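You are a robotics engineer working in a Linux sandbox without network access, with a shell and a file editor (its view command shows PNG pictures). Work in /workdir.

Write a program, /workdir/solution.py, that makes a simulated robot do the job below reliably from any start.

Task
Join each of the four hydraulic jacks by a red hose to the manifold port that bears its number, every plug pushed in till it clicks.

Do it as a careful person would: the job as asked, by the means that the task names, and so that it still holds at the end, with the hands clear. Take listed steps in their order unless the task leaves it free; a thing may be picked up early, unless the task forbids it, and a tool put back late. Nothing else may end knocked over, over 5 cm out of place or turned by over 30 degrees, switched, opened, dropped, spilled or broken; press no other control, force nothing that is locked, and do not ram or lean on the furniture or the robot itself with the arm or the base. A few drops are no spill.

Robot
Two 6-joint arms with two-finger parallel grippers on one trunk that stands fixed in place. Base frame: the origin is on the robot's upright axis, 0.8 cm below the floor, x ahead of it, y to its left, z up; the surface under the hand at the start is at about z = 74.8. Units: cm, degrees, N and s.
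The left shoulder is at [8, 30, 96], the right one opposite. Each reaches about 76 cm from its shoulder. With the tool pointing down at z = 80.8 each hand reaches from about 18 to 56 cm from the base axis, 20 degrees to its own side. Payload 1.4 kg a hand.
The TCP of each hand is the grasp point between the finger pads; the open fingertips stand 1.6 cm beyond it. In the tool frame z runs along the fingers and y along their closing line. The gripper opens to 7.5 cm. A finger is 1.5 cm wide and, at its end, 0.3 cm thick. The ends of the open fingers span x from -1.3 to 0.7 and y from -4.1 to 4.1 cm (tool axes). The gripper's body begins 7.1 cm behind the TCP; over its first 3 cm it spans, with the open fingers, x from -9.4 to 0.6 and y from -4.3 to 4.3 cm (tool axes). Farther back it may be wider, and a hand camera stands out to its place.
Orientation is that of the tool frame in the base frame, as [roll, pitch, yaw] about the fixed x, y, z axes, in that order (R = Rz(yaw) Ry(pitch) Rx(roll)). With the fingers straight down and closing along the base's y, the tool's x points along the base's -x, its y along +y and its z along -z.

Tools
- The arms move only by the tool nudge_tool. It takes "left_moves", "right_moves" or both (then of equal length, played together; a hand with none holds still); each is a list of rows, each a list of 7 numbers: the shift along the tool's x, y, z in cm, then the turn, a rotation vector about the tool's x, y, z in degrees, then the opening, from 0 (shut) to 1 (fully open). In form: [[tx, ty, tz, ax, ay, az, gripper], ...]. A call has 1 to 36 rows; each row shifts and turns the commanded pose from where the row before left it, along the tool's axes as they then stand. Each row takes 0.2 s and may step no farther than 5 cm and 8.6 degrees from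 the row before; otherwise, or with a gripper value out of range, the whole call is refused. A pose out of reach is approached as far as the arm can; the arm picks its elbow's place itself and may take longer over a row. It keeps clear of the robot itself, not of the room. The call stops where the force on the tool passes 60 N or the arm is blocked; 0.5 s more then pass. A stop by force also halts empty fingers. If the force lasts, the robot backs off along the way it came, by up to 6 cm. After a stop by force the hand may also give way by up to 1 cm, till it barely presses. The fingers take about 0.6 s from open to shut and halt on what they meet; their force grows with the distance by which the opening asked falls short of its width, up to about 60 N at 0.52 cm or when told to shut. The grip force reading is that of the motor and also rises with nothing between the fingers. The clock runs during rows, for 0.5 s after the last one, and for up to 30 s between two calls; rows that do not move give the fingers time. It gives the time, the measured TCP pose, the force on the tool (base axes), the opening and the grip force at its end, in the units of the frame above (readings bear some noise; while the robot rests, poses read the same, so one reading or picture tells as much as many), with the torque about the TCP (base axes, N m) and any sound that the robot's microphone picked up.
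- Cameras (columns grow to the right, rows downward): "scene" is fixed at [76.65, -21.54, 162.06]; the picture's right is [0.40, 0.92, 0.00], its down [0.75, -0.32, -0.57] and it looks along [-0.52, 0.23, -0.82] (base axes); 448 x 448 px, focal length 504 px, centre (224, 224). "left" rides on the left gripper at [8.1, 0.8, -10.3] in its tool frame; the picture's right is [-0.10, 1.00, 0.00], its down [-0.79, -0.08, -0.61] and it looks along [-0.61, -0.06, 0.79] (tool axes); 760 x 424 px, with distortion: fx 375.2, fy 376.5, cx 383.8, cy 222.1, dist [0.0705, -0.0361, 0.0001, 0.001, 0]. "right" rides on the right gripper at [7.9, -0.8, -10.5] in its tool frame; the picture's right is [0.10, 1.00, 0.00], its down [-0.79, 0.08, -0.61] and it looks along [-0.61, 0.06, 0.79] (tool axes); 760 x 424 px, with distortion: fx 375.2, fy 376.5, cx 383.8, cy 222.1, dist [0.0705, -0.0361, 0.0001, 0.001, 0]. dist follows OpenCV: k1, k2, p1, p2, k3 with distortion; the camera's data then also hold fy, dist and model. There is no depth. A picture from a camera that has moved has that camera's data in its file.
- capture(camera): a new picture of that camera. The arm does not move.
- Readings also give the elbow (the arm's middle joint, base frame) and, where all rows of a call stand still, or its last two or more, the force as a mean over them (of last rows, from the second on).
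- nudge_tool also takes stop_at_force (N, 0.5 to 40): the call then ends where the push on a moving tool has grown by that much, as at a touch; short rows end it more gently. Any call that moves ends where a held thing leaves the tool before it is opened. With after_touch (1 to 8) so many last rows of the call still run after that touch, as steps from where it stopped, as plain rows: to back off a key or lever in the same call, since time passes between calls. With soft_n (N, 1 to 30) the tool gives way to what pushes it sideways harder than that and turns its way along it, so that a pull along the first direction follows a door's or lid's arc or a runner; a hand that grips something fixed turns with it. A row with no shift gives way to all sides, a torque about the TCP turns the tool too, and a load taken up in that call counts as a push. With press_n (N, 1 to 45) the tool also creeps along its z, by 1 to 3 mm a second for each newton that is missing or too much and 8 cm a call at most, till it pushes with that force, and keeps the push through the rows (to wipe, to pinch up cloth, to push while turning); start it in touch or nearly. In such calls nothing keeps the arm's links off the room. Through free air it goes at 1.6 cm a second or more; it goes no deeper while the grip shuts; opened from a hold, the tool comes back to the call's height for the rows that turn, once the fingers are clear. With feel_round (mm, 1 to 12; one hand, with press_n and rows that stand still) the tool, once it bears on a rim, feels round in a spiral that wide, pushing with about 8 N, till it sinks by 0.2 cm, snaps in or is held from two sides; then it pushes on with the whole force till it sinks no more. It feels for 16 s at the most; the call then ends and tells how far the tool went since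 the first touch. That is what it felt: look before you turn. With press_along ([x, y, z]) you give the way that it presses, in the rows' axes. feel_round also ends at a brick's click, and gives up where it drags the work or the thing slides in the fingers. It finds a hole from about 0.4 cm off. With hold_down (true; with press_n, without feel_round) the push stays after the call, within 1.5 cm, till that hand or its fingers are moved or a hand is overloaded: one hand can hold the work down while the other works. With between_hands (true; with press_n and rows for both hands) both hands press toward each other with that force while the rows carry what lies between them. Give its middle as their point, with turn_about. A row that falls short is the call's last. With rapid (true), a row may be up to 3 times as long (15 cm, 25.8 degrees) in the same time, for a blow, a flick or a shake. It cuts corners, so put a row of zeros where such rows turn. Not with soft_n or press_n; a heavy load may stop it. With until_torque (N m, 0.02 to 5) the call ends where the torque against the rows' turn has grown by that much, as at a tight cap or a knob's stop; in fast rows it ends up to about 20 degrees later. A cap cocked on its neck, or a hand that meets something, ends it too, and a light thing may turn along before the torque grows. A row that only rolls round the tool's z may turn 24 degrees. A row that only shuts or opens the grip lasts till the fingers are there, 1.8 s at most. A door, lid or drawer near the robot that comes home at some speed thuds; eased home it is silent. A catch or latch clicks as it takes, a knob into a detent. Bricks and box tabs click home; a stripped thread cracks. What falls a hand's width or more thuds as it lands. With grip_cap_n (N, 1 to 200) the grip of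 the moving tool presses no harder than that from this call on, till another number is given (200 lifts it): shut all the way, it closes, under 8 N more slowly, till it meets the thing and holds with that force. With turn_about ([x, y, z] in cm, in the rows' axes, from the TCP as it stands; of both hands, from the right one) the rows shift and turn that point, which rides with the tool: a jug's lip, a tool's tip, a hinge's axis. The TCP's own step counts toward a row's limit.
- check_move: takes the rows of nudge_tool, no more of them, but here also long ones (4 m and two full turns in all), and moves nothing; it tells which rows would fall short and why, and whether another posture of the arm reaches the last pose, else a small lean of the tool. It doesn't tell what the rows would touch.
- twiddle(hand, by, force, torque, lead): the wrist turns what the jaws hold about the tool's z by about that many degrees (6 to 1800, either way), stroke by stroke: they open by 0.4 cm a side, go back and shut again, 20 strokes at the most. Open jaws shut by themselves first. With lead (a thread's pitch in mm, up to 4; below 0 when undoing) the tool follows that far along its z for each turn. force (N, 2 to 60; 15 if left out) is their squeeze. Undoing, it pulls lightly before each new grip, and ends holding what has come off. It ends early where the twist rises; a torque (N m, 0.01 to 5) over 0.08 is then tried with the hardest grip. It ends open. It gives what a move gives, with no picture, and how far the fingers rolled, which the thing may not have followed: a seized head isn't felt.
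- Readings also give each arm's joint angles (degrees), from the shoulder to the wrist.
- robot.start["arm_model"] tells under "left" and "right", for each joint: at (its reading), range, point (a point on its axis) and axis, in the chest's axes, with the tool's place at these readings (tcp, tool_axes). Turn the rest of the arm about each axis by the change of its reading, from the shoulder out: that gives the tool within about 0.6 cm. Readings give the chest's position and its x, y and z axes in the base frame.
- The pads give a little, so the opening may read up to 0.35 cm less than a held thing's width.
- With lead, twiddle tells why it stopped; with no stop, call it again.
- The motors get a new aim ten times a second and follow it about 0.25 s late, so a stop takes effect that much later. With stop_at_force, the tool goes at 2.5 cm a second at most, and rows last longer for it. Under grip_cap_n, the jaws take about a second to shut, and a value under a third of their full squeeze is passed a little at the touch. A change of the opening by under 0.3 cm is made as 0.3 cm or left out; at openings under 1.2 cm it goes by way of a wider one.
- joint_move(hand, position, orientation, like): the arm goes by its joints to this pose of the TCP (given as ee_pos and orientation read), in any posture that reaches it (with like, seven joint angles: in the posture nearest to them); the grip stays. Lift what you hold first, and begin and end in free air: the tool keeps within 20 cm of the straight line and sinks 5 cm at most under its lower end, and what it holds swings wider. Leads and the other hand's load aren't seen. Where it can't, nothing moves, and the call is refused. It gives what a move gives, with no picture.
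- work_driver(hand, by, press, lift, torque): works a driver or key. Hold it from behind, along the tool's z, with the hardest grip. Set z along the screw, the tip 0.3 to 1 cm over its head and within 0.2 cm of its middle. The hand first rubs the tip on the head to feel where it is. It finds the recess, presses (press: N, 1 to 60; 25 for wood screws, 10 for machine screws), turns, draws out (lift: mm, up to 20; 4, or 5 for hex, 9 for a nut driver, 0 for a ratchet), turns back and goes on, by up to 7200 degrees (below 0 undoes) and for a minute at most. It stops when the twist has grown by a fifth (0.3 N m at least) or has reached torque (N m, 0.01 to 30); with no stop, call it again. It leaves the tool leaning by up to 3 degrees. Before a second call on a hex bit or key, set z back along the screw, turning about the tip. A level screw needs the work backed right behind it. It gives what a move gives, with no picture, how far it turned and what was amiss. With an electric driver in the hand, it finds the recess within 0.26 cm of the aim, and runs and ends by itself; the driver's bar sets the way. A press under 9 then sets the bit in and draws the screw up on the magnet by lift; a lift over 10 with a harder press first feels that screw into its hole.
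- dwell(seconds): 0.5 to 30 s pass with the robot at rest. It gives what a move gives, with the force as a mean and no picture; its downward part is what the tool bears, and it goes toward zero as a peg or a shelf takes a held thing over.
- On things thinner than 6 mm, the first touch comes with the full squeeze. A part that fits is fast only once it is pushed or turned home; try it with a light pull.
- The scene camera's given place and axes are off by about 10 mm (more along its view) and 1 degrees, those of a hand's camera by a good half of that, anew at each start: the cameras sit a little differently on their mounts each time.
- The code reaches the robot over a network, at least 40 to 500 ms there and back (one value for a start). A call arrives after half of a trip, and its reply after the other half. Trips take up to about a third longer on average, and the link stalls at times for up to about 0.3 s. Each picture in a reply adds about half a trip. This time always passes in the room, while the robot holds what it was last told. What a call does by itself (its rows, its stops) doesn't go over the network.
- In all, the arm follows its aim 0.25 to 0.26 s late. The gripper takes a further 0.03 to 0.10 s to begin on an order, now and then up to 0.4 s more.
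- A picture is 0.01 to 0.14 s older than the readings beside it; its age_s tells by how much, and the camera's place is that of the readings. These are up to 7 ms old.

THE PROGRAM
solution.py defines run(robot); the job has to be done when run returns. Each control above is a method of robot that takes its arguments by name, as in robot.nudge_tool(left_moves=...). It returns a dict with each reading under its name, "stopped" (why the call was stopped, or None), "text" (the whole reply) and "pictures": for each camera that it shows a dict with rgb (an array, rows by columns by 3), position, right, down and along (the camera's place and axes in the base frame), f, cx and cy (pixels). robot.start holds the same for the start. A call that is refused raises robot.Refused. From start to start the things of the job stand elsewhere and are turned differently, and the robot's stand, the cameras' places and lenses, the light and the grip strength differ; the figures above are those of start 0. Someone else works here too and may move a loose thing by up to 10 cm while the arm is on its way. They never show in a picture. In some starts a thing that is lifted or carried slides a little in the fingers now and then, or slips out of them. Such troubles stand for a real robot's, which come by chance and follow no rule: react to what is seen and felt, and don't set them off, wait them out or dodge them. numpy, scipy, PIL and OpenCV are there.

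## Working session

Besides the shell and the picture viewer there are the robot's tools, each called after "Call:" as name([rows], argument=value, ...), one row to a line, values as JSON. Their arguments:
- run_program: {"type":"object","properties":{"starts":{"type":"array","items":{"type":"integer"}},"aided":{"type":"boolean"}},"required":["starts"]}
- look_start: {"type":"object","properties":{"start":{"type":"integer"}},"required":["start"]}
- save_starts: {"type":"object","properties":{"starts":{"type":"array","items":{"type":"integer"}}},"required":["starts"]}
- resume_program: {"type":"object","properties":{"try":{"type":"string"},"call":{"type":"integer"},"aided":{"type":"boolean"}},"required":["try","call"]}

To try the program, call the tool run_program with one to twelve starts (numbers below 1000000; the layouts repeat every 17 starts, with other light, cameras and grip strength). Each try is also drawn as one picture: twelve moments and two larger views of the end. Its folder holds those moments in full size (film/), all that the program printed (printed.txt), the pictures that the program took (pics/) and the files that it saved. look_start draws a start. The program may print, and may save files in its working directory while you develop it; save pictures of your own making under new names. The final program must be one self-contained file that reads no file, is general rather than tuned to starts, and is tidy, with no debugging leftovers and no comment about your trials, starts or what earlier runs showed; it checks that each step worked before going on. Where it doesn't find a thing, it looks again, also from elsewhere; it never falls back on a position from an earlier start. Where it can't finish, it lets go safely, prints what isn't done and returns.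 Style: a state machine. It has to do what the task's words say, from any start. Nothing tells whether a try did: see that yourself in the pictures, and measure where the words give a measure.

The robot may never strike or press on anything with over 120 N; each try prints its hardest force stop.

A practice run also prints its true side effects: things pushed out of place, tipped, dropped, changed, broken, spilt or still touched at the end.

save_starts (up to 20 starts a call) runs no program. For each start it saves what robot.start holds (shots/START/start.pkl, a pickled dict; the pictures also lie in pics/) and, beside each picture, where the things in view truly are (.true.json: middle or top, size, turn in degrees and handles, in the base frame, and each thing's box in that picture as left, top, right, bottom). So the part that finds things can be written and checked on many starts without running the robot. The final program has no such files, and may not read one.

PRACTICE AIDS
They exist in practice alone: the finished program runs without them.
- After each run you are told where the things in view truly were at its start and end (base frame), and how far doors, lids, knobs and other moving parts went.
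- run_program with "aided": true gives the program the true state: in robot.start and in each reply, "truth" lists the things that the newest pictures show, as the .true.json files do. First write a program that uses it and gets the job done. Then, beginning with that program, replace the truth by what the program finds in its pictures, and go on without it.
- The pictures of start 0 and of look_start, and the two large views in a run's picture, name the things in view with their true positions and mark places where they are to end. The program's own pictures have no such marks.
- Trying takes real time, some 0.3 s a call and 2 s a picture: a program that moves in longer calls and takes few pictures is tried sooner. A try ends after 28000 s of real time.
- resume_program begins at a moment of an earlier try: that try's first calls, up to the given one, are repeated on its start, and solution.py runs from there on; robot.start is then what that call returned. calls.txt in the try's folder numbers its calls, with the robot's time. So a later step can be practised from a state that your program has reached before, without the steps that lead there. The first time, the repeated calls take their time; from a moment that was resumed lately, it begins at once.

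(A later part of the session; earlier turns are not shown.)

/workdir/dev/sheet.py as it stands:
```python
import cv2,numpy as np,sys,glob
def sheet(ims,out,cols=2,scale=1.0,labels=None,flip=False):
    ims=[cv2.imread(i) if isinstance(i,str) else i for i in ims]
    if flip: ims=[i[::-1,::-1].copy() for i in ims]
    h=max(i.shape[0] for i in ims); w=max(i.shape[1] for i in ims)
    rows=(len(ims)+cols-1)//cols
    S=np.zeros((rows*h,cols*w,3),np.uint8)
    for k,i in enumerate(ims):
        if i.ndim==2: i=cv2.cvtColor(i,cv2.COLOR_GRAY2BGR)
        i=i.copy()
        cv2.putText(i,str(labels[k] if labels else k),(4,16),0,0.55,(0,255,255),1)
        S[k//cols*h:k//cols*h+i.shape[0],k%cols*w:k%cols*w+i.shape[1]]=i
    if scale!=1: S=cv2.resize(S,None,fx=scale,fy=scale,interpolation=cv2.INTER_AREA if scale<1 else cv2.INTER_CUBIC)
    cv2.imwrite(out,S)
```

Call:
run_program(starts=[0,12,5,9])

```text
start 0: the program ran to its end; ended at 494 s after 435 calls; force stops 0; side effects: none; picture: runs/017_start0/film.png
truly, at the start (base frame, cm): red hydraulic hose middle [30.1, 24.3, 75.4]; hose plug middle [42.0, 24.1, 75.8], turned -74.0 degrees; hose plug middle [40.6, 29.7, 75.8], turned -80.0 degrees; red hydraulic hose middle [34.3, 7.8, 75.4]; hose plug middle [45.2, 3.1, 75.8], turned -99.0 degrees; hose plug middle [46.2, 10.1, 75.8], turned -93.0 degrees; red hydraulic hose middle [28.7, -2.9, 75.5]; hose plug middle [39.4, -0.5, 76.0], turned 112.0 degrees; hose plug middle [39.9, -3.7, 75.8], turned 78.0 degrees; red hydraulic hose middle [29.6, -12.9, 75.9]; hose plug middle [40.6, -13.9, 76.0], turned -105.0 degrees; hose plug middle [38.7, -21.2, 75.8], turned -132.0 degrees; top plate middle [40.5, 41.0, 75.9], turned -88.0 degrees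; gear wheel middle [24.8, 46.0, 75.5], turned -68.0 degrees; candle holder middle [33.5, 56.3, 76.0], turned -88.0 degrees
truly, at the end (base frame, cm): red hydraulic hose middle [37.5, 14.5, 78.7]; hose plug middle [48.0, 3.6, 79.6], turned -90.0 degrees; hose plug middle [47.2, 26.1, 79.6], turned -87.0 degrees; red hydraulic hose middle [36.4, 12.3, 77.9]; hose plug middle [47.9, 8.1, 79.6], turned -88.0 degrees; hose plug middle [47.6, 17.2, 79.6], turned -88.0 degrees; red hydraulic hose middle [37.2, -10.2, 77.9]; hose plug middle [48.6, -14.8, 79.6], turned 92.0 degrees; hose plug middle [48.3, -5.7, 79.6], turned 91.0 degrees; red hydraulic hose middle [38.7, -12.9, 78.8]; hose plug middle [48.1, -1.1, 79.6], turned -87.0 degrees; hose plug middle [48.9, -23.7, 79.6], turned -89.0 degrees; gear wheel middle [24.8, 46.0, 75.5], turned -68.0 degrees; top plate middle [40.5, 41.0, 75.9], turned -88.0 degrees; candle holder middle [33.5, 56.3, 76.0], turned -88.0 degrees
391 SETBACK a plug could not be pulled clear
432 SETBACK a plug could not be pulled clear
All four jacks are joined to their ports.
494 2:19 7:28 0:19 1:34 5:15 4:19 3:28 6:28 views 150 real 594 cpu 83

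start 12: the program ran to its end; ended at 623 s after 500 calls; force stops 0; side effects: none; picture: runs/017_start12/film.png
truly, at the start (base frame, cm): red hydraulic hose middle [27.6, 24.4, 73.6]; hose plug middle [39.5, 24.6, 74.1], turned -74.0 degrees; hose plug middle [37.8, 30.4, 74.1], turned -74.0 degrees; red hydraulic hose middle [25.9, 15.7, 73.6]; hose plug middle [36.7, 10.9, 74.1], turned -99.0 degrees; hose plug middle [37.7, 16.8, 74.1], turned -99.0 degrees; red hydraulic hose middle [34.9, -10.0, 73.6]; hose plug middle [39.5, 0.8, 74.1], turned -40.0 degrees; hose plug middle [44.7, -2.9, 74.1], turned -37.0 degrees; red hydraulic hose middle [29.1, -21.2, 73.6]; hose plug middle [41.3, -18.3, 74.1], turned -93.0 degrees; hose plug middle [39.0, -28.7, 74.1], turned -111.0 degrees
truly, at the end (base frame, cm): red hydraulic hose middle [33.8, 7.8, 74.9]; hose plug middle [48.0, 6.7, 77.9], turned -86.0 degrees; hose plug middle [35.7, 21.7, 74.1], turned -24.0 degrees; red hydraulic hose middle [36.1, 14.8, 76.2]; hose plug middle [47.7, 11.3, 77.9], turned -86.0 degrees; hose plug middle [47.0, 20.3, 77.9], turned -86.0 degrees; red hydraulic hose middle [37.7, -7.4, 76.4]; hose plug middle [48.7, -2.5, 77.9], turned -86.0 degrees; hose plug middle [49.3, -11.6, 77.9], turned -86.0 degrees; red hydraulic hose middle [39.2, -10.1, 76.6]; hose plug middle [48.3, 2.0, 77.9], turned -85.0 degrees; hose plug middle [49.9, -20.5, 77.9], turned -87.0 degrees; filter candle middle [28.9, 55.8, 80.3], turned -86.0 degrees; gear wheel middle [23.2, 48.2, 73.8], turned -66.0 degrees; filter candle middle [34.4, 56.2, 80.3], turned -86.0 degrees; top plate middle [39.0, 43.8, 74.2], turned -86.0 degrees
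107 SETBACK the plug was not held well
155 MISS 0
181 SETBACK the plug was not held well
498 SETBACK the plug is no longer where it was
528 SETBACK a plug could not be pulled clear
557 SETBACK a plug could not be pulled clear
581 SETBACK the plug is no longer where it was
594 SETBACK the plug is no longer where it was
606 SETBACK the plug is no longer where it was
619 SETBACK the plug is no longer where it was
Not done: the plug is no longer where it was. Still without a plug: jack 2.
623 7:34 2:28 4:28 1:28 3:19 5:28 6:28 views 163 real 740 cpu 103

start 5: the program ran to its end; ended at 999 s after 881 calls; force stops 0; side effects: none; picture: runs/017_start5/film.png
truly, at the start (base frame, cm): red hydraulic hose middle [27.2, 21.2, 75.5]; hose plug middle [32.0, 10.0, 75.9], turned -137.0 degrees; hose plug middle [38.9, 16.4, 75.9], turned -129.0 degrees; red hydraulic hose middle [33.0, 9.6, 75.5]; hose plug middle [44.5, 6.6, 75.9], turned -90.0 degrees; hose plug middle [44.5, 12.6, 75.9], turned -90.0 degrees; red hydraulic hose middle [29.7, -11.3, 75.5]; hose plug middle [42.6, -10.2, 75.9], turned -101.0 degrees; hose plug middle [37.7, -21.0, 75.9], turned -122.0 degrees; red hydraulic hose middle [28.6, -33.6, 75.5]; hose plug middle [37.4, -24.8, 75.9], turned -63.0 degrees; hose plug middle [41.2, -34.6, 75.9], turned -77.0 degrees; top plate middle [43.5, 34.5, 76.0], turned -91.0 degrees; filter candle middle [40.0, 47.3, 82.1], turned -91.0 degrees; filter candle middle [40.2, 52.9, 82.1], turned -91.0 degrees; candle holder middle [37.3, 50.1, 76.1], turned -91.0 degrees
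truly, at the end (base frame, cm): red hydraulic hose middle [39.2, 8.1, 78.3]; hose plug middle [49.0, -3.3, 79.7], turned -92.0 degrees; hose plug middle [49.4, 19.3, 79.8], turned -90.0 degrees; red hydraulic hose middle [37.8, 6.1, 78.5]; hose plug middle [49.0, 1.3, 79.7], turned -92.0 degrees; hose plug middle [49.3, 10.3, 79.7], turned -91.0 degrees; red hydraulic hose middle [29.8, -10.1, 75.5]; hose plug middle [42.6, -10.2, 75.9], turned -103.0 degrees; hose plug middle [38.1, -18.6, 75.9], turned -117.0 degrees; red hydraulic hose middle [38.5, -19.1, 78.5]; hose plug middle [48.7, -8.0, 79.7], turned -89.0 degrees; hose plug middle [48.4, -30.6, 79.7], turned -93.0 degrees; filter candle middle [34.4, 47.4, 82.1], turned -91.0 degrees; gear wheel middle [28.1, 40.3, 75.6], turned -71.0 degrees; filter candle middle [40.0, 47.3, 82.1], turned -91.0 degrees; filter candle middle [34.6, 53.0, 82.1], turned -91.0 degrees
148 MISS 1
270 MISS 4
287 MISS 4
307 MISS 4
321 MISS 4
346 MISS 4
370 SETBACK the plug was not held well
510 MISS 4
526 MISS 4
540 MISS 4
553 MISS 4
574 MISS 4
598 SETBACK the plug was not held well
622 SETBACK a plug could not be pulled clear
657 MISS 4
670 MISS 4
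683 MISS 4
696 MISS 4
710 MISS 4
742 SETBACK the plug was not held well
778 MISS 4
792 MISS 4
804 MISS 4
818 MISS 4
833 MISS 4
884 SETBACK the fingers did not get down to the plug
911 SETBACK the fingers did not get down to the plug
941 SETBACK a plug could not be pulled clear
970 SETBACK the fingers did not get down to the plug
997 SETBACK the fingers did not get down to the plug
Not done: the fingers did not get down to the plug. Still without a plug: jack 4, port 4.
999 2:34 1:34m 7:34 3:34 0:34 4:33+33mmmmm views 330 real 1206 cpu 122

start 9: the program ran to its end; ended at 590 s after 489 calls; force stops 0; side effects: none; picture: runs/017_start9/film.png
truly, at the start (base frame, cm): red hydraulic hose middle [33.0, 36.6, 74.8]; hose plug middle [44.1, 32.3, 75.2], turned -96.0 degrees; hose plug middle [44.8, 38.3, 75.2], turned -96.0 degrees; red hydraulic hose middle [27.2, 19.7, 74.8]; hose plug middle [38.7, 18.2, 75.2], turned -80.0 degrees; hose plug middle [38.7, 22.6, 75.2], turned -92.0 degrees; red hydraulic hose middle [31.3, 7.1, 74.8]; hose plug middle [42.1, 13.0, 75.2], turned -78.0 degrees; hose plug middle [43.2, 3.5, 75.2], turned -92.0 degrees; red hydraulic hose middle [31.8, -4.6, 74.8]; hose plug middle [43.1, -8.9, 75.2], turned -127.0 degrees; hose plug middle [38.5, -14.6, 75.2], turned -130.0 degrees; top plate middle [43.1, 49.3, 75.4], turned -92.0 degrees; gear wheel middle [27.8, 55.3, 75.0], turned -72.0 degrees; filter candle middle [34.3, 62.3, 81.4], turned -92.0 degrees; filter candle middle [39.9, 62.1, 81.4], turned -92.0 degrees
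truly, at the end (base frame, cm): red hydraulic hose middle [38.3, 23.2, 78.1]; hose plug middle [48.0, 11.4, 79.1], turned -94.0 degrees; hose plug middle [48.8, 34.0, 79.1], turned -91.0 degrees; red hydraulic hose middle [37.0, 20.8, 77.3]; hose plug middle [48.2, 16.0, 79.0], turned -92.0 degrees; hose plug middle [48.4, 25.1, 79.1], turned -92.0 degrees; red hydraulic hose middle [36.2, -2.0, 77.6]; hose plug middle [47.7, 2.2, 79.1], turned -92.0 degrees; hose plug middle [47.3, -6.9, 79.1], turned -92.0 degrees; red hydraulic hose middle [37.4, -4.3, 78.3]; hose plug middle [47.8, 6.7, 79.1], turned -91.0 degrees; hose plug middle [47.0, -15.9, 79.1], turned -93.0 degrees; top plate middle [43.1, 49.3, 75.4], turned -92.0 degrees
226 MISS 5
244 MISS 5
363 MISS 6
419 SETBACK a plug could not be pulled clear
445 SETBACK a plug could not be pulled clear
519 SETBACK a plug could not be pulled clear
All four jacks are joined to their ports.
590 0:34 7:34 2:34 5:34mm 4:34 6:33+33m 3:34 1:33+33 views 180 real 714 cpu 75
```

View /workdir/runs/017_start0/film.png

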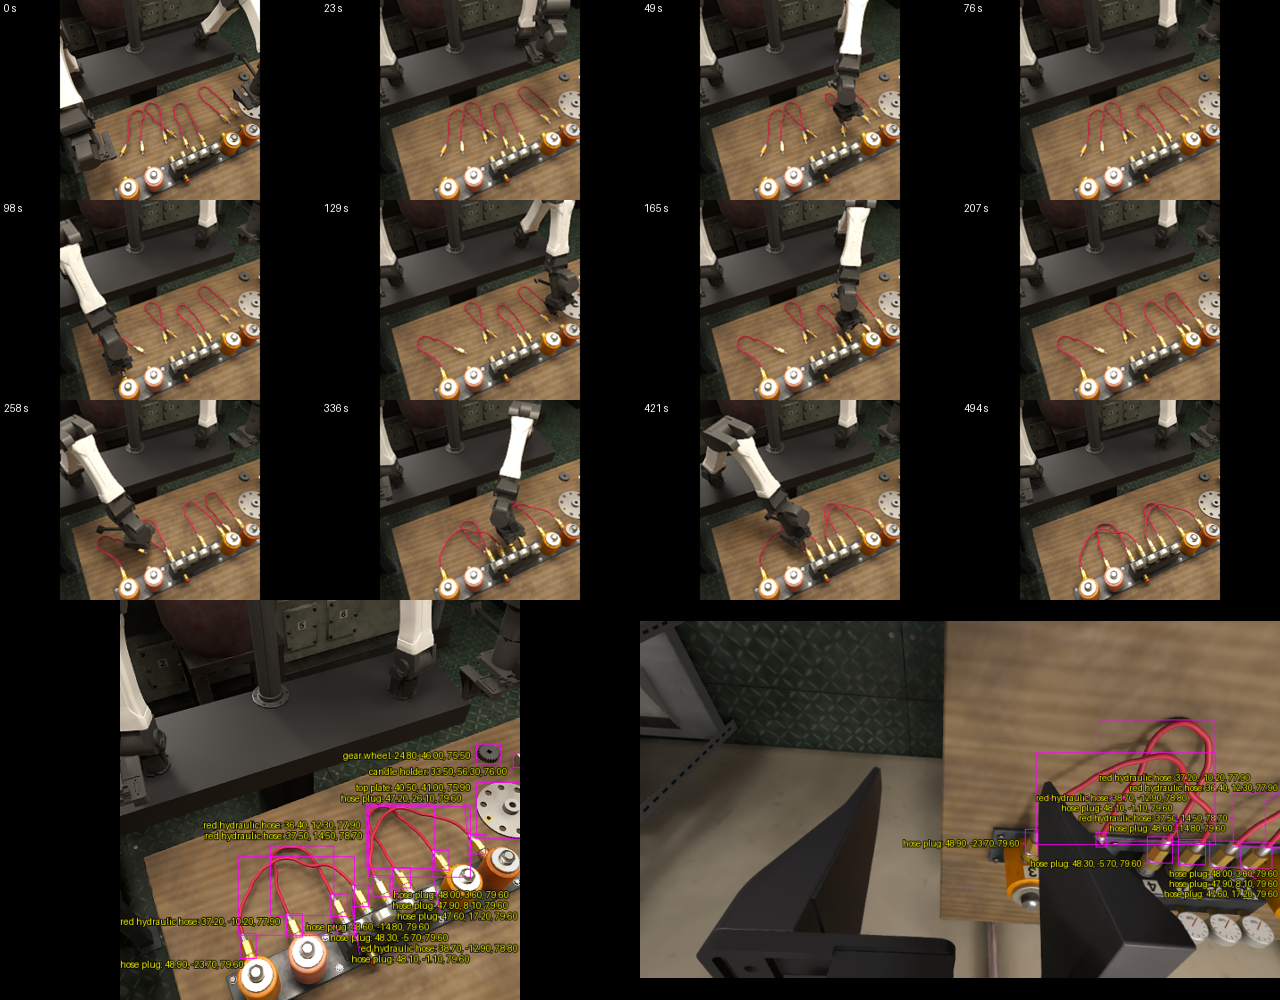

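```bash
cd /workdir && grep calib runs/017_start{5,9,12}/log.txt | cut -c1-220; awk '$1>=225 && $1<=372' runs/017_start5/log.txt | cut -c1-170 | head -75
```

```text
runs/017_start5/log.txt:   16 c13 v3 calib [15, 0, 5, 10] [-50.15   2.89 -78.13  -0.43  -0.29   1.62   0.25   4.67  -1.58  -0.31  -0.94   1.38  -0.83   0.16   0.03  -0.14   0.09  -0.62]
runs/017_start5/log.txt:   31 c26 v7 calib [16, 5, 5, 9] [-49.5    4.37 -79.37   0.01  -0.02   1.99   0.01   0.71  -0.19   1.31   0.58   1.81   0.1   -0.12   1.07   0.41   0.17   0.26]
runs/017_start9/log.txt:   14 c13 v3 calib [15, 6, 6, 8] [-48.62 -10.83 -78.81   0.03   0.02   1.8    0.01   0.11  -0.06  -0.11  -1.02  -0.34  -0.07  -0.17   1.13   0.23   0.9    0.42]
runs/017_start9/log.txt:   31 c26 v7 calib [16, 0, 8, 9] [-49.32 -10.41 -78.31   0.14  -0.14   2.13   0.04   1.86  -0.88  -1.28   0.25   1.86  -0.05  -0.21   0.06  -0.19  -0.39   0.21]
runs/017_start12/log.txt:   13 c13 v3 calib [16, 5, 8, 10] [-48.74  -0.91 -77.51  -0.09  -0.03  -3.9   -0.02   0.55   0.21   1.92   1.77  -1.07  -0.02   0.01  -0.9    0.42  -0.01   0.31]
runs/017_start12/log.txt:   28 c26 v7 calib [16, 5, 7, 10] [-49.19  -0.8  -77.65   0.15  -0.14  -3.31   0.11   0.69  -0.27   0.02  -0.13   1.98   0.08  -0.08  -0.73   0.05   0.02   0.24]
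  226 c186 v67 == release right 7
  229 c189 v68    seated 7 q 0.95 5 [ 1.66  0.04 -0.17] [ 3.24  1.46 -0.09] False
  229 c189 v68 == survey right 7
  235 c193 v69 survey right 4 missing 0 surplus 0 sure [1, 1, 1, 1, 1, 1] [46, 48]
  235 c193 v69 == choose right 7
  235 c193 v69 options [(4, 'r', 14, 0, (0, 30)), (3, 'l', 16, 3, (0, 30)), (0, 'l', 36, 0, (0, 30)), (6, 'r', 45, 0, (0, 30)), (5, 'r', 49, 0, (0, 30))]
  235 c193 v69 chose [ -3.18 -16.52  -3.82] 15 for 4
  235 c193 v69 == grasp right 4
  242 c196 v70    lying q 0.92 6 [ -3.08 -16.47  -3.88] [-5.34 -0.12 14.42] miss [0.56 0.36]
  244 c198 v71    lying q 0.92 5 [ -3.07 -16.46  -3.86] [-5.54 -0.63 14.2 ] miss [0.28 0.06]
  247 c200 v71    down [0.22 0.03 0.08]
  251 c203 v72    held q 0.91 n 4 tip [ -2.08 -13.61  -1.  ] ang [-5.37  0.36 14.01] H [ 1.12  0.01 -0.83] tilt 29.8 w 2.09
  251 c203 v72 == carry right 4
  254 c205 v73    held q 0.92 n 4 tip [-2.5  -0.47  2.78] ang [-6.32 -1.79 -0.17] H [ 0.97 -0.01 -0.76] tilt 28.4 w 2.09
  254 c205 v73 == align right 4
  256 c207 v74    held q 0.91 n 2 tip [-1.83 -0.01  0.02] ang [-5.73  0.94  0.53] H [ 0.99  0.   -0.78] tilt 29.7 w 2.09
  257 c209 v75    held q 0.95 n 2 tip [-0.91  0.05  0.03] ang [-4.53  0.48  0.52] H [ 0.94 -0.   -0.76] tilt 29.8 w 2.09
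  259 c211 v76    held q 0.95 n 2 tip [-0.46 -0.02 -0.05] ang [-4.83  0.17 -0.05] H [ 0.93 -0.01 -0.75] tilt 29.8 w 2.09
  259 c211 v76 == push right 4
  260 c212 v76   push 3 () kept 3 click 0
  260 c213 v77    held q 0.88 n 3 tip [-0.09  0.27  0.41] ang [-3.44 -1.16  1.15] H [ 0.83  0.   -0.7 ] tilt 29.0 w 2.09
  262 c214 v77   push 7 () kept 7 click 0
  262 c215 v78    held q 0.88 n 2 tip [0.13 0.16 0.36] ang [-3.62 -0.17  0.46] H [ 0.83 -0.   -0.7 ] tilt 29.3 w 2.09
  264 c216 v78   push 11 () kept 11 click 0
  264 c217 v79    held q 0.84 n 2 tip [0.16 0.11 0.35] ang [-4.24  0.57  0.19] H [ 0.8  -0.   -0.69] tilt 29.6 w 2.09
  265 c218 v79   push 15 () kept 15 click 0
  265 c219 v80    held q 0.88 n 2 tip [0.23 0.15 0.42] ang [-2.71 -0.77  0.83] H [ 0.81  0.01 -0.67] tilt 28.2 w 2.09
  270 c223 v81    held q 0.95 n 2 tip [-1.49 -0.08 -0.13] ang [-5.29  0.7  -1.25] H [ 0.93 -0.01 -0.75] tilt 29.8 w 2.09
  270 c223 v81 MISS 4
  270 c223 v81 == align right 4
  272 c225 v82    held q 0.95 n 2 tip [-1.71 -0.27 -0.12] ang [-5.44  0.36 -1.09] H [ 0.91 -0.01 -0.74] tilt 29.5 w 2.09
  273 c227 v83    held q 0.95 n 2 tip [-0.94  0.26  0.43] ang [-4.53  0.39  0.12] H [ 0.94 -0.01 -0.76] tilt 30.3 w 2.09
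  275 c229 v84    held q 0.95 n 2 tip [-0.61 -0.02 -0.09] ang [-4.21  0.32  0.18] H [ 0.87 -0.   -0.73] tilt 29.8 w 2.09
  275 c229 v84 == push right 4
  277 c230 v84   push 3 () kept 3 click 0
  277 c231 v85    held q 0.93 n 3 tip [-0.07  0.27  0.41] ang [-3.7  -1.59  0.81] H [ 0.86 -0.   -0.71] tilt 29.2 w 2.09
  278 c232 v85   push 7 () kept 7 click 0
  278 c233 v86    held q 0.91 n 2 tip [0.2  0.15 0.42] ang [-4.19 -1.48  0.21] H [ 0.88 -0.   -0.72] tilt 29.0 w 2.09
  280 c234 v86   push 11 () kept 11 click 0
  280 c235 v87    held q 0.88 n 2 tip [0.25 0.11 0.42] ang [-4.29 -0.92  0.09] H [ 0.86 -0.   -0.7 ] tilt 28.7 w 2.09
  281 c236 v87   push 15 () kept 15 click 0
  281 c237 v88    held q 0.88 n 2 tip [0.29 0.1  0.4 ] ang [-4.18 -0.27 -0.01] H [ 0.84  0.   -0.7 ] tilt 28.9 w 2.09
  287 c241 v89    held q 0.91 n 2 tip [-1.74 -0.09 -0.14] ang [-5.16  0.56 -1.01] H [ 0.91 -0.01 -0.75] tilt 29.8 w 2.09
  287 c241 v89 MISS 4
  287 c241 v89 == align right 4
  288 c243 v90    held q 0.93 n 2 tip [-1.7  -0.06 -0.18] ang [-4.93  0.78 -0.36] H [ 0.93 -0.01 -0.75] tilt 30.2 w 2.09
  290 c245 v91    held q 0.95 n 2 tip [-0.9   0.21  0.34] ang [-4.58 -0.38 -0.29] H [ 0.93 -0.01 -0.75] tilt 29.8 w 2.09
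  291 c247 v92    held q 0.95 n 2 tip [-0.5  -0.07 -0.23] ang [-5.17  0.2   0.63] H [ 0.87 -0.01 -0.73] tilt 29.8 w 2.09
  293 c249 v93    held q 0.98 n 2 tip [-0.4  -0.03 -0.25] ang [-5.45  0.2   0.21] H [ 0.91 -0.01 -0.75] tilt 29.9 w 2.09
  294 c251 v94    held q 0.93 n 2 tip [-0.43 -0.04 -0.26] ang [-5.15  0.32 -0.14] H [ 0.9  -0.01 -0.74] tilt 29.9 w 2.09
  296 c253 v95    held q 0.93 n 2 tip [-0.38 -0.12 -0.27] ang [-5.42  0.38 -0.26] H [ 0.92 -0.01 -0.75] tilt 30.0 w 2.09
  298 c255 v96    held q 0.93 n 2 tip [-0.36 -0.11 -0.34] ang [-5.27  0.27 -0.27] H [ 0.92 -0.01 -0.75] tilt 30.0 w 2.09
  299 c257 v97    held q 0.98 n 2 tip [-0.35 -0.15 -0.25] ang [-5.57 -0.25 -0.57] H [ 0.99 -0.   -0.78] tilt 29.6 w 2.09
  299 c257 v97 == push right 4
  301 c258 v97   push 3 () kept 3 click 0
  301 c259 v98    held q 0.93 n 3 tip [-0.1   0.19  0.57] ang [-4.28 -1.63  0.78] H [ 0.83 -0.   -0.7 ] tilt 29.4 w 2.09
  302 c260 v98   push 7 () kept 7 click 0
  302 c261 v99    held q 0.91 n 3 tip [-0.1   0.18  0.58] ang [-4.45 -0.99  0.84] H [ 0.83 -0.   -0.7 ] tilt 29.3 w 2.09
  307 c265 v100    held q 0.91 n 2 tip [-1.74 -0.01 -0.16] ang [-5.54  0.75 -0.77] H [ 0.92 -0.01 -0.75] tilt 30.2 w 2.09
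  307 c265 v100 MISS 4
  307 c265 v100 == align right 4
  309 c267 v101    held q 0.93 n 2 tip [-1.62  0.03  0.17] ang [-5.14  0.14 -0.36] H [ 0.95 -0.01 -0.76] tilt 30.0 w 2.09
  310 c269 v102    held q 0.95 n 2 tip [-0.81  0.15  0.63] ang [-5.21 -0.63 -0.34] H [ 0.94 -0.01 -0.76] tilt 29.9 w 2.09
  312 c271 v103    held q 0.91 n 2 tip [-0.42 -0.13  0.05] ang [-5.83  0.27 -0.07] H [ 0.95 -0.01 -0.76] tilt 30.1 w 2.09
  313 c273 v104    held q 0.86 n 2 tip [-0.32 -0.05  0.2 ] ang [-5.94 -0.63 -0.48] H [ 0.95 -0.01 -0.76] tilt 29.1 w 2.09
  313 c273 v104 == push right 4
  315 c274 v104   push 3 () kept 3 click 0
  315 c275 v105    held q 0.91 n 3 tip [0.02 0.24 0.51] ang [-5.34 -1.23  0.14] H [ 0.94 -0.01 -0.76] tilt 29.4 w 2.09
  316 c276 v105   push 7 () kept 7 click 0
  316 c277 v106    held q 0.93 n 3 tip [0.03 0.23 0.45] ang [-5.64  0.03  0.33] H [ 0.97 -0.01 -0.77] tilt 30.0 w 2.09
  321 c281 v107    held q 0.93 n 2 tip [-1.81  0.06 -0.16] ang [-5.93  0.15  0.34] H [ 0.96 -0.   -0.77] tilt 30.0 w 2.09
  321 c281 v107 MISS 4
  321 c281 v107 == align right 4
  323 c283 v108    held q 0.91 n 2 tip [-1.71  0.08 -0.06] ang [-5.72  0.26  0.14] H [ 0.99 -0.   -0.78] tilt 30.2 w 2.09
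  324 c285 v109    held q 0.93 n 2 tip [-0.77  0.32  0.78] ang [-5.36 -1.93 -0.46] H [ 0.99 -0.01 -0.78] tilt 28.9 w 2.09
```

```bash
cd /workdir && python dev/lg.py 017_start5 0 1 2 69 75 78
```

```text
(no output)
```

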